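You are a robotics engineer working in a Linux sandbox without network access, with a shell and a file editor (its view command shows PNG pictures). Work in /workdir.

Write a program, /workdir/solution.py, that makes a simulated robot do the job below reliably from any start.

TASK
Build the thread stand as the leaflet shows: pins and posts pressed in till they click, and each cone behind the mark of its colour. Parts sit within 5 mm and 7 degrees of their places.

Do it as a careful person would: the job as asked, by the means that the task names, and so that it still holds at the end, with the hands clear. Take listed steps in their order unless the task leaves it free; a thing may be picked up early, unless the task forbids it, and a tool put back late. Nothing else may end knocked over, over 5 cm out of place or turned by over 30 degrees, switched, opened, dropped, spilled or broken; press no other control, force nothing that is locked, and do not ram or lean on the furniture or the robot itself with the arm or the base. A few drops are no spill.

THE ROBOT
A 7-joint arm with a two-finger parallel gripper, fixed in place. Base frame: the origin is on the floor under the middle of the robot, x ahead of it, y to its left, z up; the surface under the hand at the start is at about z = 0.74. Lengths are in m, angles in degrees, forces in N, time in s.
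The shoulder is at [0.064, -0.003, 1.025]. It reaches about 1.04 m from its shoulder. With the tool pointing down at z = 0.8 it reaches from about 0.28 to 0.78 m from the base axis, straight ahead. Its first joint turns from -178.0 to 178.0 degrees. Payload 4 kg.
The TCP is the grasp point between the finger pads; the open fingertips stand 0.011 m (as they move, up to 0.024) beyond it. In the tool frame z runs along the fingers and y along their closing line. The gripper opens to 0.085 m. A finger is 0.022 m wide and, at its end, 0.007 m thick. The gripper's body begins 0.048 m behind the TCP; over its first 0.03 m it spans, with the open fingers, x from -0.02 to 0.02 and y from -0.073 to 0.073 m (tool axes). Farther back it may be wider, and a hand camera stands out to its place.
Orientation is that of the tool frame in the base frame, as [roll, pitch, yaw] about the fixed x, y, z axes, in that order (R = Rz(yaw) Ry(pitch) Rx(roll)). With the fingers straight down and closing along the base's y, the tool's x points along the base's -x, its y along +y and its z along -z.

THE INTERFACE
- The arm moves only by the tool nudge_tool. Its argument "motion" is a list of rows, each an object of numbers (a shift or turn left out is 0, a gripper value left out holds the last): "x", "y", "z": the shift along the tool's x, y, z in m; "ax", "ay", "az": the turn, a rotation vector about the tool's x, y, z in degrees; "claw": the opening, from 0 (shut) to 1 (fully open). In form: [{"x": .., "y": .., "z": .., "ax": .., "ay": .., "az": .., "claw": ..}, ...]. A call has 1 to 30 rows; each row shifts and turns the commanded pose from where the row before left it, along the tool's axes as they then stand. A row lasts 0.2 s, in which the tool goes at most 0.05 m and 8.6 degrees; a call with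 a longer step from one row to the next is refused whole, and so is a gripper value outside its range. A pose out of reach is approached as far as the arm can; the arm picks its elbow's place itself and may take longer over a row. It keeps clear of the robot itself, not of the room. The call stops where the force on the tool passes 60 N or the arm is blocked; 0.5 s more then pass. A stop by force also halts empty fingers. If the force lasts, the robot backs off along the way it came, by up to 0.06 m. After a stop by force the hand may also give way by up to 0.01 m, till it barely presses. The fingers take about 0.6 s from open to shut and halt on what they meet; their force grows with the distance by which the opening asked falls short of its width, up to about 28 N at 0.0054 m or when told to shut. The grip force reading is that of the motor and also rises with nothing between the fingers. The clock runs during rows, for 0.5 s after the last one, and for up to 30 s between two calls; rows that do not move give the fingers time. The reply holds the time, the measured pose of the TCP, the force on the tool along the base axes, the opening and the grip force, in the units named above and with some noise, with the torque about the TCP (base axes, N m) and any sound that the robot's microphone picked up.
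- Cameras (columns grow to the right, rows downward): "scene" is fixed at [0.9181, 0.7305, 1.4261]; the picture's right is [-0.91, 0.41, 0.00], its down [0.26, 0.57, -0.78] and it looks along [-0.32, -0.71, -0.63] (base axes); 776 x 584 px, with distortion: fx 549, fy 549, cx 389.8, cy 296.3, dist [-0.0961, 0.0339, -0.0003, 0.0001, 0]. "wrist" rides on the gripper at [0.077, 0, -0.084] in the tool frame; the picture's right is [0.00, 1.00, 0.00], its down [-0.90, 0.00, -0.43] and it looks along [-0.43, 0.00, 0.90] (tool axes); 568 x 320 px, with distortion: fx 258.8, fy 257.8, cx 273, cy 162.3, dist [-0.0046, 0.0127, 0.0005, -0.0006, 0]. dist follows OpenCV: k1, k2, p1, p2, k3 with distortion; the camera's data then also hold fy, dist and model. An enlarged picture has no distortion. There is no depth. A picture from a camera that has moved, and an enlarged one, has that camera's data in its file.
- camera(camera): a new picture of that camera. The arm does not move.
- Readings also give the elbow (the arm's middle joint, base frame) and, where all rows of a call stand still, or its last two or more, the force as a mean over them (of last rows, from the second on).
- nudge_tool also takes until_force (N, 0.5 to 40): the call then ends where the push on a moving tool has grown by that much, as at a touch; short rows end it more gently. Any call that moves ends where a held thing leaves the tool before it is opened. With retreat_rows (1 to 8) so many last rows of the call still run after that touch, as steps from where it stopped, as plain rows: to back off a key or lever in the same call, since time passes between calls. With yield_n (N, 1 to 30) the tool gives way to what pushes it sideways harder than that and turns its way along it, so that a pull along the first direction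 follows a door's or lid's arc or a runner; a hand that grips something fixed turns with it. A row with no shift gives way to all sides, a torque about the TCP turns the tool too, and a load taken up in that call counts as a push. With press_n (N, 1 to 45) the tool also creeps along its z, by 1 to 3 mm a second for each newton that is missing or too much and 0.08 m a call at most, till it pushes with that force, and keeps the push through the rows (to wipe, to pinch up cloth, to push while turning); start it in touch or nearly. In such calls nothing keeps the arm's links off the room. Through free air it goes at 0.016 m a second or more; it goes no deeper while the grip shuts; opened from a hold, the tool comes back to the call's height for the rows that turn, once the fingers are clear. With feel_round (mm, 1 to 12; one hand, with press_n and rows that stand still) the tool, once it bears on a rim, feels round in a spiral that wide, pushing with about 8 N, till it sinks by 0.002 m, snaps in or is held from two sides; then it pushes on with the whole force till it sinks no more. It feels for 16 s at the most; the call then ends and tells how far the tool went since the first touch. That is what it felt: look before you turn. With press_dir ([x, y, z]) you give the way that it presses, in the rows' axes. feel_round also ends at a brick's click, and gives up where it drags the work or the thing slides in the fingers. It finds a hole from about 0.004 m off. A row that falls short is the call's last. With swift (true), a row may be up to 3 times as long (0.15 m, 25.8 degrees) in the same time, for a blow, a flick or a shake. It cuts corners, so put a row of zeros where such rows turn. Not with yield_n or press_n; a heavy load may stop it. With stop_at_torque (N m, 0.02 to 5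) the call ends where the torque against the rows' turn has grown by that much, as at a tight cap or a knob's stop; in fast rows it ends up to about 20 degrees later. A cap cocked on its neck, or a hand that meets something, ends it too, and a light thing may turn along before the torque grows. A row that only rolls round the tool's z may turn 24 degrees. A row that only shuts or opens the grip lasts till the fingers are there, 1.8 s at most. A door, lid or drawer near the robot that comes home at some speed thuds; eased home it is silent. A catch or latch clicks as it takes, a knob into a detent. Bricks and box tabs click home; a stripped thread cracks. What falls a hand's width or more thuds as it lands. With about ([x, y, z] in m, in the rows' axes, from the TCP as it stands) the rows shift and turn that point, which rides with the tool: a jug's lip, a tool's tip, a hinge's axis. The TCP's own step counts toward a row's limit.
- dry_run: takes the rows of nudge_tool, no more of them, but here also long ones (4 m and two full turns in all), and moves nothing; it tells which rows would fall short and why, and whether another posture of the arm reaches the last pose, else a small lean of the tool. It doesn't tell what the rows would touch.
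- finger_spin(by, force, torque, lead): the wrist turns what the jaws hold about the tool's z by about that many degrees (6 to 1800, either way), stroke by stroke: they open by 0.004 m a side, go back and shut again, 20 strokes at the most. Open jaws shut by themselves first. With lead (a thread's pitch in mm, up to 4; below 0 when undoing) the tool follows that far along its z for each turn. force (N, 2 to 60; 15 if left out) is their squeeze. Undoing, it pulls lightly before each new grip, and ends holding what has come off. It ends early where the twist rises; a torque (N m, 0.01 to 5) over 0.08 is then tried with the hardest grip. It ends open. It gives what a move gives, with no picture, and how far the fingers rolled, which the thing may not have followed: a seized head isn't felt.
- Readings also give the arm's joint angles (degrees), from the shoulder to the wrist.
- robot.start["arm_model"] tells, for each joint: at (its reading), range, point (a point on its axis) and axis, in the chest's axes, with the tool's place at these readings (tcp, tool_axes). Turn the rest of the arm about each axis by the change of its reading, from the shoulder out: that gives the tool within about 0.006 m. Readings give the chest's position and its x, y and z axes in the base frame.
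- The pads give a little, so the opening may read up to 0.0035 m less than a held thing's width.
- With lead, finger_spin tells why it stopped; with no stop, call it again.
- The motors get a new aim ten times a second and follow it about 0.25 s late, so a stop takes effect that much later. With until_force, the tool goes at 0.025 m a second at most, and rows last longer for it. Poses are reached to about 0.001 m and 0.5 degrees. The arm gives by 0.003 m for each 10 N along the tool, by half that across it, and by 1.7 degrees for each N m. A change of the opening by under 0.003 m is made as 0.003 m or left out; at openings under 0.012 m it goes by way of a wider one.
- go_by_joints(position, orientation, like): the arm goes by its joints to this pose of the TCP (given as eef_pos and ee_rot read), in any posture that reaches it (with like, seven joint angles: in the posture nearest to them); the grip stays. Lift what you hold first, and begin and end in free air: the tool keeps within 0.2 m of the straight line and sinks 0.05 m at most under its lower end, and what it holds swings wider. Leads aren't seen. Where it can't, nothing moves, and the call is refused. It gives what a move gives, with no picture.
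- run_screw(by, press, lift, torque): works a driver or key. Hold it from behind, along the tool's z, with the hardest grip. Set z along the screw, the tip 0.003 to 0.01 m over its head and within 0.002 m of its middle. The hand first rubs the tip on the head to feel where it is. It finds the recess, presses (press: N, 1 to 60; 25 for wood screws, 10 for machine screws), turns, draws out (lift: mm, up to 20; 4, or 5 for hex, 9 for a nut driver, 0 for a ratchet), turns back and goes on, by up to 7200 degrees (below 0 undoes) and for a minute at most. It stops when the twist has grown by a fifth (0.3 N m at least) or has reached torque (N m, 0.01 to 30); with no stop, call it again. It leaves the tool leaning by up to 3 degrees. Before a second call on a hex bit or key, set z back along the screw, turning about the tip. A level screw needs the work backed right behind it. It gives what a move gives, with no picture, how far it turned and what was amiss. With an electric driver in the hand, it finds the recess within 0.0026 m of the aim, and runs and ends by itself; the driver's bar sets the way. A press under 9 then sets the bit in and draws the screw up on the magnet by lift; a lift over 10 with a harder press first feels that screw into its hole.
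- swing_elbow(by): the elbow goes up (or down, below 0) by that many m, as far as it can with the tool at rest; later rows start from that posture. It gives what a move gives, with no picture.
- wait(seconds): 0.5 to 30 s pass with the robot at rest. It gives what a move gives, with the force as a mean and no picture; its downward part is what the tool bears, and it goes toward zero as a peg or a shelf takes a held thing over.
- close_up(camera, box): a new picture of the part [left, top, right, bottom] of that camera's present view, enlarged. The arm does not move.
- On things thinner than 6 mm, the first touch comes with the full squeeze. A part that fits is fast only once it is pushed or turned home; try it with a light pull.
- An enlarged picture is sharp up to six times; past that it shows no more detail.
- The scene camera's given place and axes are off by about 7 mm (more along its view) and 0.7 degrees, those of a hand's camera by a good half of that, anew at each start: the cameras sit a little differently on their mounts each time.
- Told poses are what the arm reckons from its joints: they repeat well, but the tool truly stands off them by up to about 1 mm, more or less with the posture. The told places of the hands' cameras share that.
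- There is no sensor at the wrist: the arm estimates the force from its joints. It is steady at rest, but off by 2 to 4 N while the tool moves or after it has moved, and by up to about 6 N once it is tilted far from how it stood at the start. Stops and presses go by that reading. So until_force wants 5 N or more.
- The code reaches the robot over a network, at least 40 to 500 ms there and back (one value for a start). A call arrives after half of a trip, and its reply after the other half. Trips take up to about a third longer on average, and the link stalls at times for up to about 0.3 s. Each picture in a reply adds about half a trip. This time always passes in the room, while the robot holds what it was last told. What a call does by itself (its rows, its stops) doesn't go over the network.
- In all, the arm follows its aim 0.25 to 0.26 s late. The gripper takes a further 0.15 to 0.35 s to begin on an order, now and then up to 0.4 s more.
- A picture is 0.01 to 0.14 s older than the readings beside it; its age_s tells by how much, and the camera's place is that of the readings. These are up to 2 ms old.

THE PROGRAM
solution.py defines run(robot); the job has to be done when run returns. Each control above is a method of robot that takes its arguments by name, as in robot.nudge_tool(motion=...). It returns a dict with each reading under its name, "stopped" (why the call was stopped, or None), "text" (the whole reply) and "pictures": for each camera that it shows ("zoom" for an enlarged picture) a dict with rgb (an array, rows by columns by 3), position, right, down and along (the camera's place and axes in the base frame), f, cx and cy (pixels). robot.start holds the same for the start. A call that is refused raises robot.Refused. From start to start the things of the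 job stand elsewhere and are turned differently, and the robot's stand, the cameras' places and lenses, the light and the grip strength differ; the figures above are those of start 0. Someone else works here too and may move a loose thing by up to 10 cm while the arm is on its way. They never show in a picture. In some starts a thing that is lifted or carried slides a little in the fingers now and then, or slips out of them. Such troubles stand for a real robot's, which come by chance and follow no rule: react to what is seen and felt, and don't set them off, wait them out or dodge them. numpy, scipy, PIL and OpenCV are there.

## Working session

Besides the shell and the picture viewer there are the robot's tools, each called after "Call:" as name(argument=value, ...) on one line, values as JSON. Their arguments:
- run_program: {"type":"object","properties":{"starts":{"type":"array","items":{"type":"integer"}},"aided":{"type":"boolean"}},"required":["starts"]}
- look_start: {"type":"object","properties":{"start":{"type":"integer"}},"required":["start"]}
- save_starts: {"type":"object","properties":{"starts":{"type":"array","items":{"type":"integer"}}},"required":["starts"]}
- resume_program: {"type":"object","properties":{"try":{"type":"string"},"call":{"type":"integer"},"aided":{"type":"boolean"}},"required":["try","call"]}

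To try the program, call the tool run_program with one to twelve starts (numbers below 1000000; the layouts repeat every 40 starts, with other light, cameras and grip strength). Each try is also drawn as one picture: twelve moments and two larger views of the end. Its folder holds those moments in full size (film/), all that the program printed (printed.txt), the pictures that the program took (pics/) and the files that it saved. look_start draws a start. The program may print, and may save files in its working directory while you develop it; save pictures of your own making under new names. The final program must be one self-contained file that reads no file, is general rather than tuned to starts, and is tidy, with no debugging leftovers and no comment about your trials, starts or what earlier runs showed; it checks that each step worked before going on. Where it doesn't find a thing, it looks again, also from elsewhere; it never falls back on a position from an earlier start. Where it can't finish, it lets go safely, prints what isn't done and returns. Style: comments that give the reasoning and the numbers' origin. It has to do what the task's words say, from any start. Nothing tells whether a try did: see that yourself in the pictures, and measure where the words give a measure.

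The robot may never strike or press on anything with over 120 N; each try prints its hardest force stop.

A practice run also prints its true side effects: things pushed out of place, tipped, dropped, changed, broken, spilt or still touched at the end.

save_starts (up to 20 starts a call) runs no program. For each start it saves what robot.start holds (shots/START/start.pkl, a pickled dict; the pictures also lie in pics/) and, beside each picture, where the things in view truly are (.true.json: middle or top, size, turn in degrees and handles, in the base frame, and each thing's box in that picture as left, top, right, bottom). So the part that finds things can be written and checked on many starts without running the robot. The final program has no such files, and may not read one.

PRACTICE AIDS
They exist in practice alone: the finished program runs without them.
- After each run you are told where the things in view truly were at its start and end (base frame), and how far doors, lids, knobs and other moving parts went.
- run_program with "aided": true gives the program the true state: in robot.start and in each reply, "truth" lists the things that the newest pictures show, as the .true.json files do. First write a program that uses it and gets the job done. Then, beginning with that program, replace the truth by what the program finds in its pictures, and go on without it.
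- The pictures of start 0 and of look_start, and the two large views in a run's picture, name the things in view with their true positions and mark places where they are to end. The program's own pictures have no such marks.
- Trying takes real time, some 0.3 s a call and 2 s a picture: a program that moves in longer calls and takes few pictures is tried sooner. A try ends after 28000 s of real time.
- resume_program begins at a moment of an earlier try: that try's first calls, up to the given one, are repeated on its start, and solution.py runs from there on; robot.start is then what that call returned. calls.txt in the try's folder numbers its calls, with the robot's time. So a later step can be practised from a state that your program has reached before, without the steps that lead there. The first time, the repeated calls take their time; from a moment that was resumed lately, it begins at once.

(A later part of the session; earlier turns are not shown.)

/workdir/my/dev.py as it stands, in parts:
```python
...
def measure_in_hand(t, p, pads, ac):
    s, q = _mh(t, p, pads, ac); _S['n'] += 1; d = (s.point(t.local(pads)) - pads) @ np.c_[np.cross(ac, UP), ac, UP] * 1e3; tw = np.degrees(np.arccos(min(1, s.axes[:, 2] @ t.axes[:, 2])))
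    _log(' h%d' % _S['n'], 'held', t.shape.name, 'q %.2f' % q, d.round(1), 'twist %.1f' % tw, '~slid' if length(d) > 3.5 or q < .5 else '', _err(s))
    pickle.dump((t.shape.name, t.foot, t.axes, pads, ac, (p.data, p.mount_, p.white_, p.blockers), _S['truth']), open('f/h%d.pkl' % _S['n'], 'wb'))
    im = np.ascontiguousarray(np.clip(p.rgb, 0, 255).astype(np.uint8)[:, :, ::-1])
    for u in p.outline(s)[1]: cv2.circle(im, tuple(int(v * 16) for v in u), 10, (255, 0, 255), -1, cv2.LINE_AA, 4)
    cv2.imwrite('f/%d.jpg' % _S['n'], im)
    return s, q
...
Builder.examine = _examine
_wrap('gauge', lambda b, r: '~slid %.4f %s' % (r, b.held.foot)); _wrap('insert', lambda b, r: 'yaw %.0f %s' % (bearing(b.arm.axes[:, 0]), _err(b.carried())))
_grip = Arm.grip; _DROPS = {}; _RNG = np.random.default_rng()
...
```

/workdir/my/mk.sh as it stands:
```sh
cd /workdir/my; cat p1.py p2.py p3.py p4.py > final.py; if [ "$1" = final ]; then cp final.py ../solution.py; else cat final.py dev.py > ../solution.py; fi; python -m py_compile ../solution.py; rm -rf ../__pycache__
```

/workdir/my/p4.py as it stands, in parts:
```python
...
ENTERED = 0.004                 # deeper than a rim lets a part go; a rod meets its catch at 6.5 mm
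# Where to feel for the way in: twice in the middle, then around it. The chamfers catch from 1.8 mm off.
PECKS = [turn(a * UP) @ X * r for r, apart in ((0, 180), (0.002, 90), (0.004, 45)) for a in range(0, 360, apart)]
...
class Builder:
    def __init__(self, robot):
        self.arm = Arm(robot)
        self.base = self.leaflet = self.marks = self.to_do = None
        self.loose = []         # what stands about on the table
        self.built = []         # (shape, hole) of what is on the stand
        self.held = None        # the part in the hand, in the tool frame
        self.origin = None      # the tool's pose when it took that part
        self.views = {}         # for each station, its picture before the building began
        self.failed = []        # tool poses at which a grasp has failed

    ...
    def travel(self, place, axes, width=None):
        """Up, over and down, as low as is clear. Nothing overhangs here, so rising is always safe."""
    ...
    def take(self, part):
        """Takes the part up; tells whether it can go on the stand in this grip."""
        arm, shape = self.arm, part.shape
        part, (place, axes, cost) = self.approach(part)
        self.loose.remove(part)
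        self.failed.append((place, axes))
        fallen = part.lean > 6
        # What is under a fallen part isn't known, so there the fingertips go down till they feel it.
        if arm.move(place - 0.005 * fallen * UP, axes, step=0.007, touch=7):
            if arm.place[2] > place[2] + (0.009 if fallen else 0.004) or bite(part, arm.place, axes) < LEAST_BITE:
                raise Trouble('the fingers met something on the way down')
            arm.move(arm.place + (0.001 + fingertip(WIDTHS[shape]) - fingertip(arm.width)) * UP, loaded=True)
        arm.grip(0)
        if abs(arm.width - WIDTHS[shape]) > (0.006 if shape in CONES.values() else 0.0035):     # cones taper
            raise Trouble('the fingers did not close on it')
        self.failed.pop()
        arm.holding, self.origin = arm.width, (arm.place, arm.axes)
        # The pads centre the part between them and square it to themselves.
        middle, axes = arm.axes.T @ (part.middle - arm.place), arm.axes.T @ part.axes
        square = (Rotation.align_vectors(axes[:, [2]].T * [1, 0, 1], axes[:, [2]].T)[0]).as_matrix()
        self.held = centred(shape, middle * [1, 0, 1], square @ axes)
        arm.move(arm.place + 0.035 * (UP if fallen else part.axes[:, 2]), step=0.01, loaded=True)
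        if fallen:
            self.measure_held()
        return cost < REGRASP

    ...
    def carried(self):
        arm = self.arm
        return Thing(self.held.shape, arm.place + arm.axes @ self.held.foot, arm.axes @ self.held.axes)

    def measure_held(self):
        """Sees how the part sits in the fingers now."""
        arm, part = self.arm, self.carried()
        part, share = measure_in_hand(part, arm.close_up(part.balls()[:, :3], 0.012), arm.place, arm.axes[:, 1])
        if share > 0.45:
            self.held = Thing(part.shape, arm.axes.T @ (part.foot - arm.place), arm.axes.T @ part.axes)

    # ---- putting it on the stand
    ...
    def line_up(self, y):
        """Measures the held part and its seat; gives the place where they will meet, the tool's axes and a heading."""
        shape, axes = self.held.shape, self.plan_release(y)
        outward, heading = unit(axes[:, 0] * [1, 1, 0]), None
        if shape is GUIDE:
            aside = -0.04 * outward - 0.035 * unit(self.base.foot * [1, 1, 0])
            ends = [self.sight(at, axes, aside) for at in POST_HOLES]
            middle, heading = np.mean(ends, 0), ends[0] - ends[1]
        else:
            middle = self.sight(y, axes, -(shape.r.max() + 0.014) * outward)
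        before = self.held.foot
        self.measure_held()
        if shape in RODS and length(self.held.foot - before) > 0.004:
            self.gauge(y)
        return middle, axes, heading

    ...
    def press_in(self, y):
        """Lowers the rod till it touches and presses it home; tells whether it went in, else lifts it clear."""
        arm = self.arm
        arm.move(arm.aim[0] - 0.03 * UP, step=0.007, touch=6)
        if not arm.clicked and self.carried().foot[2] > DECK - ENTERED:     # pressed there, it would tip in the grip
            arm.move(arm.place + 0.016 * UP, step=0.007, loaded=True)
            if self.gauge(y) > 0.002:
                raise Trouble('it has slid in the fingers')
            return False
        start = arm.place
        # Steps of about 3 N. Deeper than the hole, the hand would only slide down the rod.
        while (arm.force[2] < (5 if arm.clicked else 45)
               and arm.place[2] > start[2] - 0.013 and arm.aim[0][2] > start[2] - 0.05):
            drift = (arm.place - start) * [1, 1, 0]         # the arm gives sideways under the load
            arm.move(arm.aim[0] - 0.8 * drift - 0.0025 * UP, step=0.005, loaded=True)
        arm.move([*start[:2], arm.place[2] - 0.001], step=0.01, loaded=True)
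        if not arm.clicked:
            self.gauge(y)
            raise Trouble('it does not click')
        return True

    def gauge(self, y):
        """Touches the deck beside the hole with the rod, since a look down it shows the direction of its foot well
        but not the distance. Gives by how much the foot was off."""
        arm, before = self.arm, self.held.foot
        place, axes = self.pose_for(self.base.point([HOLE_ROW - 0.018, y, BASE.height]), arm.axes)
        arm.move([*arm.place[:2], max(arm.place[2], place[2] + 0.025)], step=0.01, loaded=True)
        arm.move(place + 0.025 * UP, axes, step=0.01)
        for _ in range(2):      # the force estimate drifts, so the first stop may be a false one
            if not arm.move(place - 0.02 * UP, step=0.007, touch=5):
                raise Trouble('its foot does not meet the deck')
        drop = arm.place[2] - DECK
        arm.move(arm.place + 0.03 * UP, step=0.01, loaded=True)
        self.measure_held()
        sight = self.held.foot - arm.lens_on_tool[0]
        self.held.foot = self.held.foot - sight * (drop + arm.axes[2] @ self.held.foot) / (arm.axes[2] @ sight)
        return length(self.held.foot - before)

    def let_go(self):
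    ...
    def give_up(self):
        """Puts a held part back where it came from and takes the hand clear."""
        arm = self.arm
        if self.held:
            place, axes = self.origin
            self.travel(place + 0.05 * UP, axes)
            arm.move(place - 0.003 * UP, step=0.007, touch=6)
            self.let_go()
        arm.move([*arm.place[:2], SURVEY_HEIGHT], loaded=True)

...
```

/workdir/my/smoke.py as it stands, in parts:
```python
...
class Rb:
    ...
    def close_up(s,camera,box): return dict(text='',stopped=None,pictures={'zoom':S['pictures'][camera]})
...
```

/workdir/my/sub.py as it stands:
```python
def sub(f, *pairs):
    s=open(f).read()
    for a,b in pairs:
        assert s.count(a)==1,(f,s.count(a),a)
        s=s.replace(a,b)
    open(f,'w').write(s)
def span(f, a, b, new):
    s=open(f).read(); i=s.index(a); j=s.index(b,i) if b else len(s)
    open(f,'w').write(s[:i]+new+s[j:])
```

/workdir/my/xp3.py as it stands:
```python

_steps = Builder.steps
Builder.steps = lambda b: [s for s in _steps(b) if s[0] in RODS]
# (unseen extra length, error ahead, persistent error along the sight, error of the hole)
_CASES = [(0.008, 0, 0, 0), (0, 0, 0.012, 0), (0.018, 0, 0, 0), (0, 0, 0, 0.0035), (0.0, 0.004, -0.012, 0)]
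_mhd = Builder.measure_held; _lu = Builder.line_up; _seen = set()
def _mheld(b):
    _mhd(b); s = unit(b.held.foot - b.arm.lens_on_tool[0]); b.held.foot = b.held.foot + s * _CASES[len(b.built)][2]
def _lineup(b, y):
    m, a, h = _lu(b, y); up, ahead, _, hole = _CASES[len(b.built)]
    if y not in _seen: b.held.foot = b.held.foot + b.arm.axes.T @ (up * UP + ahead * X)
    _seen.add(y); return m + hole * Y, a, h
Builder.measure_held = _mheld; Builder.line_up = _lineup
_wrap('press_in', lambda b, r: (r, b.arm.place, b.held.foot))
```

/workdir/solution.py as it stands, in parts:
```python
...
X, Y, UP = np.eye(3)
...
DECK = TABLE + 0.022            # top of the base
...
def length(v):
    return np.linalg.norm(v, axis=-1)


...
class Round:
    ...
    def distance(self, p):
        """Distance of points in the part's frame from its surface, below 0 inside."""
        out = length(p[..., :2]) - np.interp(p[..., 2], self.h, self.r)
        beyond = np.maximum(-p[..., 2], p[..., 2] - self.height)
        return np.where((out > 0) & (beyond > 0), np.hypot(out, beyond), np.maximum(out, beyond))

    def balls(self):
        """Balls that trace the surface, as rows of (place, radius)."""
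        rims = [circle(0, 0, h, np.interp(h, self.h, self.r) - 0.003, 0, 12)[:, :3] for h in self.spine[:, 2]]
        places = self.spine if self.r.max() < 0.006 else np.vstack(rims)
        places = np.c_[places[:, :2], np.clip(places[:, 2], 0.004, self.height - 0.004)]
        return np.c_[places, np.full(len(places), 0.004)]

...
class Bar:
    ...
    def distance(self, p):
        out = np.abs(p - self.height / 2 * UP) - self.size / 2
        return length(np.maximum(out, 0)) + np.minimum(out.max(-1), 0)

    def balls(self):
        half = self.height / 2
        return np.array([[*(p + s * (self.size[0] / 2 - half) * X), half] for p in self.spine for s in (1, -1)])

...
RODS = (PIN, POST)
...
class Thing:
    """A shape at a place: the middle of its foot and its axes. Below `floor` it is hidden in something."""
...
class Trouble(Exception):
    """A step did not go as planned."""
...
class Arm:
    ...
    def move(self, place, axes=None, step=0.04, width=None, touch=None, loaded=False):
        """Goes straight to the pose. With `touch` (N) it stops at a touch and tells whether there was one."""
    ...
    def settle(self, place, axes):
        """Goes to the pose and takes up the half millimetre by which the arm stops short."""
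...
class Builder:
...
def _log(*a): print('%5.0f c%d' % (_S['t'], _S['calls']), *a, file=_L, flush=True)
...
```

```bash
cd /workdir/runs; for r in 028_start212 028_start219; do echo == $r; grep -a -A400 draw_base_near $r/log.txt | grep -av 'measure_loose\|measure_rod\|check_base\|find_hole\| take \| install ' | cut -c1-150 | head -90; done
```

```text
== 028_start212
   65 c39 draw_base_near [ 0.6854 -0.01    0.74  ] cpu 0.2
   91 c58  h31 held pin q 0.78 [0.2 0.7 0.1] twist 0.1  
   99 c64    . touch  [0.6829, 0.0686, 0.8517] F [1.1, -1.1, -3.5] w 0.0076
  105 c68    . touch  [0.6647, 0.068, 0.8621] F [-0.5, 0.6, 1.1] w 0.0076
  106 c69    . touch  [0.665, 0.068, 0.8621] F [-0.3, -0.9, 0.1] w 0.0076
  108 c71  h32 held pin q 0.76 [ 0.4 -0.5 -9.5] twist 0.6 ~slid 
  108 c71 gauge 0.078 ~slid 0.0084 [-0.0281  0.0002  0.0961] cpu 0.9
  108 c71 !! press_in it has slid in the fingers [0.6646 0.0685 0.8916] [-11.8, 43.3, -33.9, 82.0, 34.0, 49.4, -31.3]
  112 c76  h35 held pin q 0.77 [-0.2 -0.  -0.2] twist 0.1  
  121 c82    . touch ['heard: snap'] [0.6823, 0.0683, 0.8487] F [2.5, -0.1, -6.0] w 0.0076
  125 c86 press_in 0.078 (True, array([0.6824, 0.0681, 0.8486]), array([-0.0281,  0.0002,  0.0963])) cpu 0.0
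  125 c86 insert 0.078 yaw -0  cpu 1.1
  132 c92  f36 is_seated pin q 0.85 [0.6821 0.068  0.7493] d [ 0.3 -0.   1.3] lean 0.1 
  148 c105  h43 held pin q 0.76 [0.3 0.2 0.3] twist 0.0  
  155 c108    . touch  [0.6674, -0.0093, 0.8626] F [0.3, -0.7, 0.9] w 0.0076
  156 c109    . touch  [0.6674, -0.0093, 0.8626] F [0.1, -1.4, 1.4] w 0.0076
  158 c111  h44 held pin q 0.68 [-1.2  0.1  6.8] twist 0.1 ~slid 
  158 c111 gauge 0.0 ~slid 0.0118 [-0.0265  0.0002  0.097 ] cpu 1.0
  166 c117    . touch  [0.6829, -0.0098, 0.8536] F [0.8, -0.9, -0.7] w 0.0076
  172 c122    .  ['heard: snap'] [0.6837, -0.0099, 0.8485] F [-0.5, 0.3, 11.2] w 0.0076
  172 c123 press_in 0.0 (True, array([ 0.683 , -0.0098,  0.8487]), array([-0.0265,  0.0002,  0.097 ])) cpu 0.0
  172 c123 insert 0.0 yaw 0  cpu 2.2
  178 c128  f45 is_seated pin q 0.89 [ 0.6815 -0.0102  0.7489] d [ 1.3 -0.5  0.9] lean 0.6 
  195 c142  h52 held pin q 0.77 [0.2 0.5 0.1] twist 0.0  
  203 c148    . touch ['heard: snap'] [0.6807, -0.0882, 0.8488] F [2.1, 0.1, 0.5] w 0.0076
  206 c151 press_in -0.078 (True, array([ 0.6798, -0.0881,  0.8489]), array([-0.0214,  0.0005,  0.08  ])) cpu 0.0
  206 c151 insert -0.078 yaw 0  cpu 1.1
  212 c156  f53 is_seated pin q 0.87 [ 0.681  -0.0882  0.7484] d [-1.6 -0.2  0.4] lean 0.7 
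  233 c171  h60 held post q 0.76 [-0.1  0.8 -0. ] twist 0.1  
  242 c177    . touch  [0.6816, 0.1293, 0.9649] F [-0.1, -0.9, 0.7] w 0.0101
  248 c181    . touch  [0.663, 0.1259, 0.9649] F [1.7, 1.1, 0.1] w 0.0101
  249 c182    . touch  [0.663, 0.1259, 0.9649] F [1.2, -0.4, 0.6] w 0.0101
  251 c184  h61 held post q 0.76 [-0.  -0.6 -0.4] twist 1.4  
  251 c184 gauge 0.135 ~slid 0.0050 [-0.0726  0.0005  0.1895] cpu 1.4
  251 c184 !! press_in it has slid in the fingers [0.6625 0.126  0.995 ] [-5.8, 35.1, -35.1, 77.3, 32.1, 56.7, -35.2]
  255 c189  h64 held post q 0.76 [ 0.   0.4 -0. ] twist 0.1  
  264 c195    . touch  [0.6811, 0.1282, 0.9647] F [0.4, -1.6, 1.7] w 0.0101
  270 c199    . touch  [0.6632, 0.1257, 0.9649] F [1.3, 0.2, 1.7] w 0.0101
  271 c200    . touch  [0.6628, 0.1255, 0.9649] F [1.6, 0.1, 0.8] w 0.0101
  273 c202  h65 held post q 0.75 [-0.6 -0.7 -0.3] twist 0.8  
  273 c202 gauge 0.135 ~slid 0.0023 [-0.0751  0.0001  0.1885] cpu 1.4
  273 c202 !! press_in it has slid in the fingers [0.6631 0.1252 0.9945] [-5.3, 34.1, -33.7, 79.1, 32.0, 54.3, -35.5]
  277 c207  h68 held post q 0.69 [ 0.1 -0.1  0.1] twist 0.1  
  286 c213    . touch  [0.6814, 0.1285, 0.9647] F [-0.2, -0.7, 0.7] w 0.0101
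  292 c217    . touch  [0.6638, 0.1247, 0.9647] F [0.2, -0.1, 1.7] w 0.0101
  293 c218    . touch  [0.6622, 0.1246, 0.9645] F [0.6, -0.5, 3.3] w 0.0101
  295 c220  h69 held post q 0.66 [-0.1  0.5 -0.1] twist 0.8  
  295 c220 gauge 0.135 ~slid 0.0029 [-0.0779  0.0004  0.1869] cpu 1.4
  295 c220 !! press_in it has slid in the fingers [0.6629 0.1252 0.9949] [-4.8, 33.3, -32.4, 80.1, 31.1, 52.8, -35.1]
  299 c225  h72 held post q 0.66 [-0.7 -0.3 -0.3] twist 0.1  
  308 c231    . touch  [0.6807, 0.1288, 0.9648] F [-0.2, -1.6, 0.8] w 0.0101
  314 c235    . touch  [0.662, 0.1251, 0.9649] F [-0.9, -0.7, 0.2] w 0.0101
  315 c236    . touch  [0.6622, 0.1251, 0.9648] F [-0.4, -0.1, 0.3] w 0.0101
  317 c238  h73 held post q 0.65 [0.5 0.4 0.1] twist 0.9  
  317 c238 gauge 0.135 ~slid 0.0037 [-0.0804  0.0006  0.1862] cpu 1.3
  317 c238 !! press_in it has slid in the fingers [0.6619 0.1246 0.9948] [-4.3, 32.6, -31.0, 81.1, 30.5, 51.4, -34.9]
  321 c243  h76 held post q 0.71 [ 0.  -0.4  0. ] twist 0.0  
  330 c249    . touch  [0.6802, 0.1283, 0.9646] F [0.5, -1.7, 1.2] w 0.0101
  336 c253    . touch  [0.6634, 0.124, 0.9648] F [0.6, -2.0, 1.9] w 0.0101
  337 c254    . touch  [0.6632, 0.1245, 0.9648] F [0.5, -1.2, 2.4] w 0.0101
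  339 c256  h77 held post q 0.68 [-0.   0.4  0.1] twist 0.7  
  339 c256 gauge 0.135 ~slid 0.0026 [-0.0828  0.0009  0.1851] cpu 1.3
  339 c256 !! press_in it has slid in the fingers [0.6626 0.1248 0.9941] [-3.7, 32.1, -30.0, 82.2, 30.8, 49.9, -35.6]
  343 c261  h80 held post q 0.68 [-0.3 -0.   0.1] twist 0.1  
  351 c267    . touch  [0.6802, 0.1288, 0.9646] F [0.3, -0.5, 0.5] w 0.0101
  357 c271    . touch  [0.6621, 0.1248, 0.9645] F [0.9, -1.6, 0.9] w 0.0101
  359 c272    . touch  [0.6625, 0.1248, 0.9644] F [0.5, -0.8, 0.7] w 0.0101
  360 c274  h81 held post q 0.68 [-0.8 -0.1  0.9] twist 1.6  
  360 c274 gauge 0.135 ~slid 0.0050 [-0.0871  0.0004  0.1827] cpu 1.3
  360 c274 !! press_in it has slid in the fingers [0.6621 0.1247 0.9947] [-3.0, 31.1, -28.5, 83.7, 30.2, 47.7, -35.5]
  364 c279  h84 held post q 0.72 [-0.5 -0.2 -0.1] twist 0.1  
  373 c285    . touch  [0.679, 0.1281, 0.9645] F [1.5, -0.1, 1.0] w 0.0101
  380 c289    . touch  [0.6609, 0.1247, 0.9643] F [0.7, 0.4, 0.7] w 0.0101
  381 c290    . touch  [0.6604, 0.1247, 0.9643] F [0.0, -1.1, 1.4] w 0.0101
  382 c292  h85 held post q 0.76 [0.1 0.  0.1] twist 1.2  
  382 c292 gauge 0.135 ~slid 0.0043 [-0.0908  0.0003  0.1808] cpu 1.3
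  382 c292 !! press_in it has slid in the fingers [0.6607 0.1248 0.9948] [-1.9, 29.8, -26.6, 86.2, 30.9, 44.6, -37.0]
  387 c297  h88 held post q 0.75 [-0.   0.2  0.2] twist 0.1  
  395 c303    . touch  [0.6793, 0.1283, 0.964] F [0.4, -1.0, 0.3] w 0.0101
  402 c307    . touch  [0.6609, 0.125, 0.964] F [2.4, -0.8, 0.6] w 0.0101
  403 c308    . touch  [0.6611, 0.1244, 0.9642] F [2.5, -1.8, 0.6] w 0.0101
  405 c310  h89 held post q 0.78 [-0.8 -0.1 -0.2] twist 1.5  
  405 c310 gauge 0.135 ~slid 0.0044 [-0.0948  0.0003  0.1786] cpu 1.3
  405 c310 !! press_in it has slid in the fingers [0.6608 0.124  0.994 ] [-0.6, 29.1, -24.1, 87.1, 29.4, 42.8, -35.7]
== 028_start219
   63 c37 draw_base_near [ 0.6862 -0.0088  0.74  ] cpu 0.1
   87 c56  h29 held pin q 0.86 [-0.4 -0.8 -0.4] twist 0.3  
   95 c62    . touch  [0.6824, 0.0682, 0.8544] F [1.0, 0.8, -0.1] w 0.0077
  101 c66    . touch  [0.664, 0.0685, 0.8634] F [-0.5, 0.2, 0.6] w 0.0077
  102 c67    . touch  [0.6639, 0.0686, 0.8634] F [0.1, -1.0, 0.4] w 0.0077
  104 c69  h30 held pin q 0.82 [ 0.2  0.  -7.7] twist 0.4 ~slid 
  104 c69 gauge 0.078 ~slid 0.0078 [-0.0271 -0.0006  0.0977] cpu 1.0
  104 c69 !! press_in it has slid in the fingers [0.6637 0.0689 0.8935] [-11.7, 42.9, -33.8, 82.4, 34.0, 49.2, -31.5]
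  108 c74  h33 held pin q 0.81 [ 0.1 -0.2  0.2] twist 0.0  
  116 c80    . touch  [0.6824, 0.0684, 0.8532] F [-0.3, 0.1, -1.9] w 0.0077
  120 c84    .  ['heard: snap'] [0.6824, 0.0684, 0.8494] F [-1.5, 0.3, 8.6] w 0.0077
  121 c85 press_in 0.078 (True, array([0.6822, 0.0683, 0.8494]), array([-0.0272, -0.0008,  0.0975])) cpu 0.0
  121 c85 insert 0.078 yaw 0  cpu 1.2
  126 c90  f34 is_seated pin q 0.86 [0.6824 0.069  0.7487] d [-0.5  0.   0.7] lean 0.3 
  142 c103  h41 held pin q 0.85 [ 0.1 -0.7  0.1] twist 0.2  
  148 c106    . touch  [0.6666, -0.0096, 0.8632] F [-1.1, -1.4, 0.2] w 0.0077
  150 c107    . touch  [0.6665, -0.0096, 0.8632] F [-0.7, -1.5, 1.2] w 0.0077
  151 c109  h42 held pin q 0.90 [-1.2 -0.4  9.8] twist 0.4 ~slid 
  151 c109 gauge 0.0 ~slid 0.0120 [-0.0267 -0.001   0.0976] cpu 1.0
  159 c115    . touch  [0.6828, -0.0093, 0.8536] F [-1.0, 0.8, -1.8] w 0.0077
  163 c119    .  ['heard: snap'] [0.6836, -0.0092, 0.8504] F [-1.8, 0.5, 10.0] w 0.0077
  164 c120 press_in 0.0 (True, array([ 0.6831, -0.0097,  0.85  ]), array([-0.0267, -0.001 ,  0.0976])) cpu 0.0
  164 c120 insert 0.0 yaw 0  cpu 2.3
  169 c125  f43 is_seated pin q 0.83 [ 0.6823 -0.0092  0.749 ] d [ 1.9 -0.5  1. ] lean 0.8 
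  186 c139  h50 held pin q 0.84 [ 0.2 -0.5  0.1] twist 0.2  
  194 c145    . touch ['heard: snap'] [0.6826, -0.0872, 0.8494] F [0.3, 0.1, 1.2] w 0.0077
  196 c147 press_in -0.078 (True, array([ 0.6825, -0.0871,  0.8494]), array([-0.0221, -0.0004,  0.0802])) cpu 0.0
  196 c147 insert -0.078 yaw 0  cpu 1.2
  202 c152  f51 is_seated pin q 0.81 [ 0.682  -0.0873  0.7481] d [ 1.  -0.1  0.1] lean 0.4 
  222 c167  h58 held post q 0.69 [-0.3 -0.4 -0.1] twist 0.2  
  230 c173    . touch  [0.6825, 0.1293, 0.9649] F [-0.1, 0.3, 0.5] w 0.0101
  236 c177    . touch  [0.6641, 0.1256, 0.9648] F [0.1, 1.0, 0.4] w 0.0101
  237 c178    . touch  [0.6641, 0.1257, 0.9648] F [-0.6, 0.9, 1.0] w 0.0101
  239 c180  h59 held post q 0.65 [ 0.1 -0.6 -0.1] twist 0.5  
  239 c180 gauge 0.135 ~slid 0.0021 [-0.0701 -0.0004  0.1903] cpu 1.5
  239 c180 !! press_in it has slid in the fingers [0.6636 0.126  0.9952] [-5.9, 35.4, -35.0, 76.6, 31.3, 57.3, -34.0]
  243 c185  h62 held post q 0.64 [-0.1  0.1 -0. ] twist 0.1  
  252 c191    . touch  [0.6823, 0.1286, 0.965] F [0.3, -1.0, 0.6] w 0.0101
  258 c195    . touch  [0.6644, 0.125, 0.9648] F [0.6, -2.0, 1.3] w 0.0101
  259 c196    . touch  [0.6642, 0.1251, 0.9648] F [-0.9, -1.4, 2.3] w 0.0101
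  261 c198  h63 held post q 0.63 [-0.4 -0.2 -0.5] twist 0.8  
  261 c198 gauge 0.135 ~slid 0.0023 [-0.072  -0.0005  0.1896] cpu 1.3
  261 c198 !! press_in it has slid in the fingers [0.6638 0.1248 0.9953] [-5.1, 34.7, -33.4, 77.4, 30.7, 56.0, -34.3]
  265 c203  h66 held post q 0.62 [ 0.3 -0.2  0. ] twist 0.0  
  272 c208    . touch  [0.6821, 0.1286, 0.9647] F [-0.1, -1.6, 1.5] w 0.0101
  278 c212    . touch  [0.6634, 0.1249, 0.9647] F [0.7, -0.4, 1.8] w 0.0101
  279 c213    . touch  [0.6635, 0.1249, 0.9648] F [0.8, -0.7, 2.1] w 0.0101
  281 c215  h67 held post q 0.64 [-0.3  0.4 -0.3] twist 0.5  
  281 c215 gauge 0.135 ~slid 0.0015 [-0.0736 -0.0003  0.189 ] cpu 1.5
  281 c215 press_in 0.135 (False, array([0.6629, 0.1252, 0.9952]), array([-0.0736, -0.0003,  0.189 ])) cpu 1.5
  289 c220    . touch  [0.6812, 0.1288, 0.9648] F [0.3, 1.0, 1.5] w 0.0101
  295 c224    . touch  [0.6639, 0.1254, 0.9647] F [-0.4, 0.3, 0.9] w 0.0101
  296 c225    . touch  [0.6639, 0.1254, 0.9647] F [-0.2, 0.6, 2.4] w 0.0101
  297 c227  h68 held post q 0.67 [-0.3  0.1 -0.3] twist 0.7  
  297 c227 gauge 0.135 ~slid 0.0022 [-0.0757 -0.0001  0.1881] cpu 1.6
  297 c227 !! press_in it has slid in the fingers [0.6638 0.1247 0.9948] [-3.9, 33.3, -30.5, 79.3, 29.1, 53.1, -33.0]
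  302 c232  h71 held post q 0.64 [ 0.1 -0.2  0.1] twist 0.1  
  308 c235    . touch  [0.6818, 0.1274, 0.9644] F [1.2, -0.3, 0.5] w 0.0101
  315 c239    . touch  [0.6621, 0.1261, 0.9646] F [0.4, -2.1, 2.9] w 0.0101
  316 c240    . touch  [0.6624, 0.1261, 0.9646] F [-0.6, -0.8, 2.0] w 0.0101
  318 c242  h72 held post q 0.71 [-0.4  0.3 -0.3] twist 0.9  
  318 c242 gauge 0.135 ~slid 0.0028 [-0.0787 -0.0001  0.1867] cpu 1.4
  318 c242 !! press_in it has slid in the fingers [0.662  0.1261 0.9941] [-3.5, 32.7, -29.6, 80.4, 28.6, 51.7, -33.5]
  321 c247  h75 held post q 0.64 [-0.2 -0.1 -0.1] twist 0.1  
  327 c250    . touch  [0.6806, 0.1288, 0.9645] F [2.1, -2.0, 0.2] w 0.0101
  333 c254    . touch  [0.6634, 0.1242, 0.9647] F [0.8, -0.7, 0.1] w 0.0101
  334 c255    . touch  [0.6632, 0.1247, 0.9647] F [0.9, -1.7, 0.8] w 0.0101
  336 c257  h76 held post q 0.64 [-0.  -0.3 -0.2] twist 0.6  
  336 c257 gauge 0.135 ~slid 0.0022 [-0.0809 -0.0004  0.1858] cpu 1.4
  336 c257 !! press_in it has slid in the fingers [0.663  0.1248 0.995 ] [-2.8, 31.8, -28.3, 81.9, 28.9, 49.7, -33.9]
  340 c262  h79 held post q 0.62 [-0.4  0.4 -0.1] twist 0.0  
  349 c268    . touch  [0.6804, 0.1291, 0.9647] F [0.0, -1.6, 2.4] w 0.0101
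  355 c272    . touch  [0.663, 0.1253, 0.9645] F [0.9, -1.9, 3.3] w 0.0101
  356 c273    . touch  [0.6629, 0.1254, 0.9645] F [0.0, -1.3, 1.8] w 0.0101
  359 c275  h80 held post q 0.65 [-0.1 -0.1 -0.1] twist 0.6  
  359 c275 gauge 0.135 ~slid 0.0019 [-0.0823 -0.0001  0.185 ] cpu 1.4
  359 c275 press_in 0.135 (False, array([0.6629, 0.1248, 0.9934]), array([-0.0823, -0.0001,  0.185 ])) cpu 1.4
  366 c280    . touch  [0.6806, 0.1285, 0.9642] F [-1.6, -1.0, 0.6] w 0.0101
  372 c284    . touch  [0.6624, 0.1257, 0.9644] F [0.5, -2.1, -0.7] w 0.0101
  373 c285    . touch  [0.6617, 0.1255, 0.9644] F [-0.2, -1.8, 1.7] w 0.0101
  375 c287  h81 held post q 0.63 [-0.1 -0.1 -0.1] twist 0.7  
  375 c287 gauge 0.135 ~slid 0.0024 [-0.0844 -0.0005  0.184 ] cpu 1.3
  375 c287 !! press_in it has slid in the fingers [0.6616 0.1253 0.9948] [-0.7, 30.3, -24.2, 84.0, 26.6, 46.5, -32.9]
  379 c292  h84 held post q 0.65 [-0.3  0.6 -0. ] twist 0.1  
  388 c298    . touch  [0.6796, 0.1301, 0.9644] F [-0.2, -0.8, 1.3] w 0.0101
  394 c302    . touch  [0.6625, 0.1255, 0.9644] F [-1.6, -1.5, 2.1] w 0.0101
  396 c303    . touch  [0.6624, 0.1255, 0.9644] F [-0.6, -1.6, 1.7] w 0.0101
  397 c305  h85 held post q 0.65 [ 0.4 -0.7 -1.1] twist 0.8  
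  397 c305 gauge 0.135 ~slid 0.0031 [-0.0872 -0.0005  0.1827] cpu 1.3
  397 c305 !! press_in it has slid in the fingers [0.6621 0.1253 0.9943] [1.3, 29.6, -21.5, 84.8, 26.0, 45.1, -32.7]
```

```bash
cd /workdir/my; cat > ed11.py <<'EOF'
from sub import *
sub('p4.py', ('''        if not arm.clicked and self.carried().foot[2] > DECK - ENTERED:     # pressed there, it would tip in the grip
            arm.move(arm.place + 0.016 * UP, step=0.007, loaded=True)
            if self.gauge(y) > 0.002:
                raise Trouble('it has slid in the fingers')
            return False
''', '''        sunk = DECK - self.carried().foot[2]
        if not arm.clicked and sunk < ENTERED:      # pressed on the deck, it would tip in the grip
            arm.move(arm.place + 0.016 * UP, step=0.007, loaded=True)
            if self.measure_held() > SLID or abs(sunk) > 0.002:
                self.gauge(y)
            return False
'''), ('''        but not the distance. Gives by how much the foot was off."""
        arm, before = self.arm, self.held.foot
''', '''        but not the distance."""
        arm = self.arm
'''), ('''        return length(self.held.foot - before)
''', ''), ('''        before = self.held.foot
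        self.measure_held()
        if shape in RODS and length(self.held.foot - before) > 0.004:
''', '''        if self.measure_held() > SLID and shape in RODS:
'''), ('''        """Sees how the part sits in the fingers now."""
        arm, part = self.arm, self.carried()
        part, share = measure_in_hand(part, arm.close_up(part.balls()[:, :3], 0.012), arm.place, arm.axes[:, 1])
        if share > 0.45:
            self.held = Thing(part.shape, arm.axes.T @ (part.foot - arm.place), arm.axes.T @ part.axes)
''', '''        """Sees how the part sits in the fingers now; gives by how much its height has changed."""
        arm, part = self.arm, self.carried()
        seen, share = measure_in_hand(part, arm.close_up(part.balls()[:, :3], 0.012), arm.place, arm.axes[:, 1])
        if share > 0.45:
            self.held = Thing(part.shape, arm.axes.T @ (seen.foot - arm.place), arm.axes.T @ seen.axes)
        return abs(self.carried().foot[2] - part.foot[2])
'''), ('''# Where to feel for the way in''', '''SLID = 0.003                    # more than the error of a look at a part that has stayed where it was gripped
# Where to feel for the way in'''),
('''        self.origin = None      # the tool's pose when it took that part
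''', '''        self.origin = None      # that part as it stood before
'''), ('''        arm.holding, self.origin = arm.width, (arm.place, arm.axes)
''', '''        arm.holding, self.origin = arm.width, part
'''), ('''            place, axes = self.origin
            self.travel(place + 0.05 * UP, axes)
''', '''            axes = self.origin.axes @ self.held.axes.T
            place = self.origin.foot - axes @ self.held.foot
            self.travel(place + 0.05 * UP, axes)
            arm.settle(place + 0.03 * UP, axes)
'''))
sub('dev.py', ("'~slid %.4f %s' % (r, b.held.foot)", "'~slid %s' % b.held.foot"))
sub('xp3.py', ("_mhd(b); s =", "r = _mhd(b); s ="), ("s * _CASES[len(b.built)][2]\n", "s * _CASES[len(b.built)][2]; return r + abs(_CASES[len(b.built)][2])\n"),
 ("[(0.008, 0, 0, 0), (0, 0, 0.012, 0), (0.018, 0, 0, 0), (0, 0, 0, 0.0035), (0.0, 0.004, -0.012, 0)]", "[(0.0095, 0, 0, 0), (0, 0, 0, -0.0035), (0.005, 0.004, 0, 0), (0, 0, 0, 0.0035), (0.0, 0.004, -0.012, 0)]"))
EOF
python ed11.py; sh mk.sh; python smoke.py; cat xp3.py >> ../solution.py
```

```text
Stopped, because the base was not found. Not in place: everything.
```

Call:
run_program(starts=[212,219])

```text
start 212: the program ran to its end; ended at 405 s after 301 calls; force stops 0; side effects: none; picture: runs/029_start212/film.png
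truly, at the start (base frame, m): thread stand base middle [0.75, -0.01, 0.751], turned 90.0 degrees; felted saucer middle [0.75, -0.225, 0.753], turned 90.0 degrees; cone holder middle [0.75, 0.247, 0.768], turned 90.0 degrees; red overlocker cone middle [0.66, 0.327, 0.803], turned 90.0 degrees; felted saucer middle [0.66, -0.225, 0.753], turned 90.0 degrees; cone holder middle [0.66, 0.247, 0.768], turned 90.0 degrees; yellow overlocker cone middle [0.57, 0.327, 0.803], turned 90.0 degrees; felted saucer middle [0.57, -0.225, 0.753], turned 90.0 degrees; cone holder middle [0.57, 0.247, 0.768], turned 90.0 degrees; blue overlocker cone middle [0.75, 0.327, 0.803], turned 90.0 degrees; thread guide middle [0.66, -0.365, 0.761], turned 180.0 degrees; spool pin middle [0.75, 0.187, 0.81], turned 90.0 degrees; spool pin middle [0.66, 0.187, 0.81], turned 90.0 degrees; spool pin middle [0.57, 0.187, 0.81], turned 90.0 degrees; tall post middle [0.69, -0.305, 0.864], turned 90.0 degrees; tall post middle [0.59, -0.305, 0.864], turned 90.0 degrees
truly, at the end (base frame, m): thread stand base middle [0.686, -0.01, 0.751], turned 90.0 degrees; felted saucer middle [0.75, -0.225, 0.753], turned 90.0 degrees; cone holder middle [0.75, 0.247, 0.768], turned 90.0 degrees; red overlocker cone middle [0.66, 0.327, 0.803], turned 90.0 degrees; felted saucer middle [0.66, -0.225, 0.753], turned 90.0 degrees; cone holder middle [0.66, 0.247, 0.768], turned 90.0 degrees; yellow overlocker cone middle [0.57, 0.327, 0.803], turned 90.0 degrees; felted saucer middle [0.57, -0.225, 0.753], turned 90.0 degrees; cone holder middle [0.57, 0.247, 0.768], turned 90.0 degrees; blue overlocker cone middle [0.75, 0.327, 0.803], turned 90.0 degrees; thread guide middle [0.66, -0.365, 0.761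], turned 180.0 degrees; spool pin middle [0.682, -0.01, 0.811], turned 75.0 degrees; spool pin middle [0.682, 0.068, 0.811], turned 75.0 degrees; spool pin middle [0.682, -0.088, 0.812], turned 75.0 degrees; tall post middle [0.681, -0.145, 0.865], turned 120.0 degrees; tall post middle [0.682, 0.125, 0.865], turned 120.0 degrees
The thread stand is built.

start 219: the program ran to its end; ended at 423 s after 322 calls; force stops 0; side effects: none; picture: runs/029_start219/film.png
truly, at the start (base frame, m): thread stand base middle [0.75, -0.01, 0.751], turned 90.0 degrees; felted saucer middle [0.75, -0.225, 0.753], turned 90.0 degrees; cone holder middle [0.75, 0.247, 0.768], turned 90.0 degrees; red overlocker cone middle [0.66, 0.327, 0.803], turned 90.0 degrees; felted saucer middle [0.66, -0.225, 0.753], turned 90.0 degrees; cone holder middle [0.66, 0.247, 0.768], turned 90.0 degrees; yellow overlocker cone middle [0.57, 0.327, 0.803], turned 90.0 degrees; felted saucer middle [0.57, -0.225, 0.753], turned 90.0 degrees; cone holder middle [0.57, 0.247, 0.768], turned 90.0 degrees; blue overlocker cone middle [0.75, 0.327, 0.803], turned 90.0 degrees; thread guide middle [0.66, -0.365, 0.761], turned 180.0 degrees; spool pin middle [0.75, 0.187, 0.81], turned 90.0 degrees; spool pin middle [0.66, 0.187, 0.81], turned 90.0 degrees; spool pin middle [0.57, 0.187, 0.81], turned 90.0 degrees; tall post middle [0.69, -0.305, 0.864], turned 90.0 degrees; tall post middle [0.59, -0.305, 0.864], turned 90.0 degrees
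truly, at the end (base frame, m): thread stand base middle [0.684, -0.01, 0.751], turned 90.0 degrees; felted saucer middle [0.75, -0.225, 0.753], turned 90.0 degrees; cone holder middle [0.75, 0.247, 0.768], turned 90.0 degrees; red overlocker cone middle [0.66, 0.327, 0.803], turned 90.0 degrees; felted saucer middle [0.66, -0.225, 0.753], turned 90.0 degrees; cone holder middle [0.66, 0.247, 0.768], turned 90.0 degrees; yellow overlocker cone middle [0.57, 0.327, 0.803], turned 90.0 degrees; felted saucer middle [0.57, -0.225, 0.753], turned 90.0 degrees; cone holder middle [0.57, 0.247, 0.768], turned 90.0 degrees; blue overlocker cone middle [0.75, 0.327, 0.803], turned 90.0 degrees; thread guide middle [0.66, -0.365, 0.761], turned 180.0 degrees; spool pin middle [0.681, -0.01, 0.811], turned 75.0 degrees; spool pin middle [0.681, 0.068, 0.811], turned 75.0 degrees; spool pin middle [0.68, -0.088, 0.811], turned 75.0 degrees; tall post middle [0.68, -0.145, 0.865], turned 120.0 degrees; tall post middle [0.681, 0.125, 0.865], turned 120.0 degrees
The thread stand is built.
```

```bash
cd /workdir/runs; for r in 029_start212 029_start219; do echo == $r; grep -a -A400 draw_base_near $r/log.txt | grep -av 'measure_loose\|measure_rod\|check_base\|find_hole\| take \| install \|press_in' | cut -c1-110 | head -60; done
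```

```text
== 029_start212
   64 c39 draw_base_near [ 0.6852 -0.0105  0.74  ] cpu 0.1
   89 c58  h31 held pin q 0.75 [ 0.   0.4 -0. ] twist 0.0  
   95 c62    . touch  [0.6816, 0.0673, 0.8529] F [2.0, -1.2, -0.6] w 0.0076
   97 c64  h32 held pin q 0.70 [  0.1  -0.  -10.1] twist 0.2 ~slid 
  103 c67    . touch  [0.6628, 0.0672, 0.8629] F [0.3, -2.3, -0.7] w 0.0076
  104 c68    . touch  [0.6635, 0.0677, 0.8627] F [0.7, -1.5, 0.1] w 0.0076
  106 c70  h33 held pin q 0.73 [ 0.5 -0.4 -0.7] twist 0.8  
  106 c70 gauge 0.078 ~slid [-0.0269 -0.      0.0971] cpu 0.8
  113 c75    . touch  [0.6819, 0.067, 0.8534] F [-0.3, -0.2, 0.2] w 0.0076
  118 c80    .  ['heard: snap'] [0.6825, 0.0676, 0.849] F [-1.6, -0.1, 10.2] w 0.0076
  119 c81 insert 0.078 yaw -0  cpu 2.6
  124 c86  f34 is_seated pin q 0.86 [0.6817 0.0674 0.7488] d [ 1.9 -1.1  0.8] lean 1.0 
  141 c99  h41 held pin q 0.73 [ 0.4 -0.   0.4] twist 0.1  
  149 c105    . touch  [0.6825, -0.0136, 0.862] F [-0.1, -0.2, 1.0] w 0.0076
  151 c107  h42 held pin q 0.78 [-0.3  0.1 -0.4] twist 0.6  
  157 c112    . touch  [0.6812, -0.0134, 0.8619] F [0.1, 0.0, 1.4] w 0.0076
  159 c114  h43 held pin q 0.69 [-0.3  0.1 -0.1] twist 0.3  
  166 c119    . touch  [0.6825, -0.0137, 0.8618] F [-0.4, -1.1, 0.5] w 0.0076
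  167 c121  h44 held pin q 0.71 [  1.4  -0.3 -13.5] twist 0.2 ~slid 
  173 c124    . touch  [0.6652, -0.0102, 0.8784] F [0.0, 0.3, 0.7] w 0.0076
  174 c125    . touch  [0.665, -0.0102, 0.8784] F [0.1, -0.3, 1.2] w 0.0076
  176 c127  h45 held pin q 0.73 [ 0.1  0.2 -0.2] twist 0.5  
  176 c127 gauge 0.0 ~slid [-0.0341  0.      0.1113] cpu 0.9
  184 c132    . touch  [0.6837, -0.0112, 0.8695] F [1.4, 0.1, 1.5] w 0.0076
  189 c137    .  ['heard: snap'] [0.6843, -0.0112, 0.8643] F [1.6, -0.7, 8.1] w 0.0076
  190 c138 insert 0.0 yaw -0  cpu 4.4
  195 c143  f46 is_seated pin q 0.88 [ 0.6814 -0.0108  0.7489] d [-0.6 -2.   0.9] lean 0.9 
  212 c157  h53 held pin q 0.79 [  0.5   0.2 -11. ] twist 0.1 ~slid 
  218 c160    . touch  [0.6635, -0.0881, 0.8759] F [0.3, -0.4, 0.5] w 0.0076
  219 c161    . touch  [0.6637, -0.0881, 0.8759] F [1.4, -0.1, 0.9] w 0.0076
  221 c163  h54 held pin q 0.82 [ 1.1  0.  -3.2] twist 0.7  
  221 c163 gauge -0.078 ~slid [-0.0313  0.0003  0.1095] cpu 1.1
  226 c166    . touch  [0.6777, -0.0886, 0.876] F [0.0, 0.2, 0.4] w 0.0076
  228 c168  h55 held pin q 0.73 [ 3.3 -0.2 -6.1] twist 0.8 ~slid 
  234 c171    . touch  [0.6629, -0.0881, 0.876] F [0.7, -0.4, 1.3] w 0.0076
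  235 c172    . touch  [0.6629, -0.0882, 0.876] F [0.6, -0.9, 0.0] w 0.0076
  237 c174  h56 held pin q 0.80 [-0.   0.1 -0.3] twist 0.7  
  237 c174 gauge -0.078 ~slid [-0.0333  0.0002  0.109 ] cpu 1.1
  244 c179    . touch  [0.6809, -0.0886, 0.8666] F [1.7, 0.7, -0.5] w 0.0076
  248 c183    .  ['heard: snap'] [0.681, -0.0885, 0.8629] F [0.5, 1.1, 8.1] w 0.0076
  249 c184 insert -0.078 yaw 0  cpu 4.5
  254 c189  f57 is_seated pin q 0.81 [ 0.6813 -0.0886  0.7493] d [ 0.6 -0.7  1.3] lean 0.3 
  275 c204  h64 held post q 0.75 [ 0.1 -0.1  0.1] twist 0.0  
  281 c207    . touch  [0.6813, 0.1272, 0.9651] F [-0.8, 0.0, 1.1] w 0.0101
  282 c209  h65 held post q 0.76 [-0.2  0.2 -0.2] twist 0.5  
  290 c214    . touch  [0.6811, 0.1272, 0.965] F [0.1, 0.4, 1.4] w 0.0101
  291 c216  h66 held post q 0.76 [ 0.1 -0.1 -0.1] twist 0.4  
  299 c221    . touch  [0.6832, 0.1277, 0.9649] F [-1.0, -0.4, 0.1] w 0.0101
  300 c223  h67 held post q 0.73 [-0.2  0.4 -0.1] twist 0.4  
  308 c228    . touch  [0.6807, 0.1296, 0.9648] F [-0.3, -0.5, 1.3] w 0.0101
  309 c230  h68 held post q 0.77 [-0.1 -0.3  0. ] twist 0.5  
  317 c235    . touch  [0.6786, 0.1281, 0.9648] F [1.0, 0.5, 0.4] w 0.0101
  318 c237  h69 held post q 0.71 [-0.2  0.   0. ] twist 0.5  
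  326 c242    . touch  [0.6813, 0.1255, 0.9521] F [0.9, -0.2, 1.5] w 0.0101
  329 c245    .  ['heard: snap'] [0.6804, 0.1248, 0.9508] F [-1.6, -1.5, 9.6] w 0.0101
  330 c246 insert 0.135 yaw -0  cpu 8.9
  335 c251  f70 is_seated post q 0.85 [0.6819 0.1242 0.7484] d [-0.6  0.2  0.4] lean 0.2 
  354 c265  h77 held post q 0.66 [-0.   0.1 -0.1] twist 0.1  
  361 c268    . touch  [0.6603, -0.1452, 0.9645] F [1.4, -1.5, 1.0] w 0.0101
  362 c269    . touch  [0.6607, -0.1452, 0.9645] F [0.2, -1.0, 1.9] w 0.0101
== 029_start219
   64 c37 draw_base_near [ 0.6853 -0.0088  0.74  ] cpu 0.1
   89 c56  h29 held pin q 0.88 [ 0.1 -0.9 -0. ] twist 0.2  
   98 c62    . touch  [0.6814, 0.0686, 0.8529] F [1.3, 1.6, -1.6] w 0.0077
   99 c64  h30 held pin q 0.82 [ 0.3  0.1 -9.4] twist 0.1 ~slid 
  105 c67    . touch  [0.6632, 0.0691, 0.8627] F [0.2, -0.2, 1.4] w 0.0077
  106 c68    . touch  [0.6636, 0.0687, 0.8627] F [0.6, -0.4, 1.0] w 0.0077
  108 c70  h31 held pin q 0.84 [-0.5 -0.3 -0.4] twist 0.1  
  108 c70 gauge 0.078 ~slid [-0.0258 -0.001   0.0973] cpu 0.9
  113 c73    . touch  [0.6812, 0.0681, 0.8528] F [-0.7, 0.5, 0.6] w 0.0077
  117 c77    .  ['heard: snap'] [0.6811, 0.0682, 0.8494] F [0.6, 0.3, 10.7] w 0.0077
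  118 c78 insert 0.078 yaw 0  cpu 2.8
  123 c83  f32 is_seated pin q 0.86 [0.6817 0.0691 0.7487] d [-0.3 -0.6  0.7] lean 0.2 
  140 c96  h39 held pin q 0.84 [ 0.1 -0.3  0.2] twist 0.1  
  148 c102    . touch  [0.6821, -0.0125, 0.8628] F [-2.1, 0.1, 0.9] w 0.0077
  151 c104  h40 held pin q 0.81 [-0.3 -0.5 -0.2] twist 0.2  
  157 c109    . touch  [0.6814, -0.0132, 0.8627] F [-0.5, 0.1, 0.7] w 0.0077
  159 c111  h41 held pin q 0.81 [ 0.1 -0.   0.2] twist 0.1  
  166 c116    . touch  [0.6836, -0.0128, 0.8626] F [0.0, -1.2, 0.6] w 0.0077
  168 c118  h42 held pin q 0.82 [-0.1 -0.  -0. ] twist 0.0  
  175 c123    . touch  [0.6807, -0.0118, 0.8627] F [0.2, 0.1, 0.9] w 0.0077
  176 c125  h43 held pin q 0.86 [-0.   0.2 -0. ] twist 0.2  
  183 c130    . touch  [0.6788, -0.0136, 0.8626] F [-0.8, 1.8, 3.3] w 0.0077
  184 c132  h44 held pin q 0.81 [-0.1 -0.3  0. ] twist 0.0  
  191 c137    . touch  [0.6811, -0.0151, 0.8626] F [0.8, -2.3, -0.3] w 0.0077
  192 c139  h45 held pin q 0.80 [-0.1  0.  -0.1] twist 0.2  
  198 c144    . touch  [0.6852, -0.0129, 0.8627] F [-1.0, 0.3, 1.2] w 0.0077
  200 c146  h46 held pin q 0.84 [ 0.  -0.1  0. ] twist 0.1  
  206 c151    . touch  [0.6838, -0.0103, 0.8622] F [1.8, -1.9, 2.1] w 0.0077
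  208 c153  h47 held pin q 0.81 [-0.1  0.2 -0.1] twist 0.1  
  215 c158    . touch  [0.6806, -0.0096, 0.8526] F [0.7, -1.0, -0.4] w 0.0077
  219 c162    .  ['heard: snap'] [0.6806, -0.0097, 0.8491] F [-0.5, 1.1, 8.8] w 0.0077
  220 c163 insert 0.0 yaw 0  cpu 8.5
  225 c168  f48 is_seated pin q 0.86 [ 0.6814 -0.0087  0.7487] d [-0.6  0.1  0.7] lean 0.3 
  242 c182  h55 held pin q 0.84 [-0.1 -0.3 -0.4] twist 0.3  
  250 c188    . touch  [0.676, -0.088, 0.8634] F [0.6, -0.2, -1.1] w 0.0077
  252 c190  h56 held pin q 0.78 [ 3.4 -0.5 -3.6] twist 0.4 ~slid 
  257 c193    . touch  [0.6612, -0.0875, 0.8634] F [0.3, -0.7, 0.8] w 0.0077
  258 c194    . touch  [0.6615, -0.0875, 0.8634] F [0.2, -1.4, -0.4] w 0.0077
  260 c196  h57 held pin q 0.88 [-0.2  0.1 -0.4] twist 0.3  
  260 c196 gauge -0.078 ~slid [-0.0267 -0.0006  0.0978] cpu 1.0
  269 c201    . touch  [0.6794, -0.0875, 0.8537] F [0.3, -1.1, -3.3] w 0.0077
  273 c205    .  ['heard: snap'] [0.6802, -0.0876, 0.8502] F [-1.2, -0.5, 7.1] w 0.0077
  274 c206 insert -0.078 yaw -0  cpu 3.4
  279 c211  f58 is_seated pin q 0.82 [ 0.6808 -0.0871  0.7489] d [-0.   0.2  0.9] lean 0.1 
  299 c226  h65 held post q 0.65 [ 0.2 -0.9  0.2] twist 0.1  
  307 c232    . touch  [0.6806, 0.1295, 0.9645] F [-0.5, -1.0, 2.1] w 0.0101
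  309 c234  h66 held post q 0.73 [-0.3  0.1 -0.3] twist 0.3  
  316 c239    . touch  [0.6805, 0.1293, 0.9645] F [1.4, -1.3, 2.1] w 0.0101
  317 c241  h67 held post q 0.69 [0.1 0.1 0. ] twist 0.0  
  324 c246    . touch  [0.6821, 0.1294, 0.9645] F [-0.4, -0.3, -0.4] w 0.0101
  326 c248  h68 held post q 0.69 [-0.3 -0.  -0.2] twist 0.3  
  333 c253    . touch  [0.6809, 0.131, 0.9643] F [0.6, -1.3, 0.4] w 0.0101
  334 c255  h69 held post q 0.69 [ 0.  -0.2 -0.2] twist 0.5  
  341 c260    . touch  [0.6777, 0.1282, 0.9642] F [-0.6, 0.1, 0.8] w 0.0101
  343 c262  h70 held post q 0.74 [-0.2  0.1 -0.1] twist 0.3  
  350 c267    . touch ['heard: snap'] [0.6803, 0.1261, 0.9503] F [-2.5, -2.5, -1.1] w 0.0101
  353 c270 insert 0.135 yaw -0  cpu 9.2
  358 c275  f71 is_seated post q 0.95 [0.6822 0.1263 0.7487] d [-0.3  0.5  0.7] lean 0.1 
  376 c289  h78 held post q 0.63 [ 0.2 -0.6  0.1] twist 0.2  
  382 c292    . touch  [0.66, -0.1445, 0.9647] F [-0.5, 1.6, 1.3] w 0.0101
```

```bash
cd /workdir/my; cat > xp2.py <<'EOF'

_DROPS.update(pin=(2,), post=(1,))
_steps = Builder.steps
Builder.steps = lambda b: [s for s in _steps(b) if s[0] in RODS]
_inst = Builder.install
def _install(b, shape, y):
    try: r = _inst(b, shape, y)
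    except Trouble as e:
        _log('XX', shape.name, e); r = False
        if b.held: raise
    if not r: _log('XX skipped', shape.name)
    return True
Builder.install = _install
EOF
sh mk.sh; cat xp2.py >> ../solution.py
```

```text
(no output)
```

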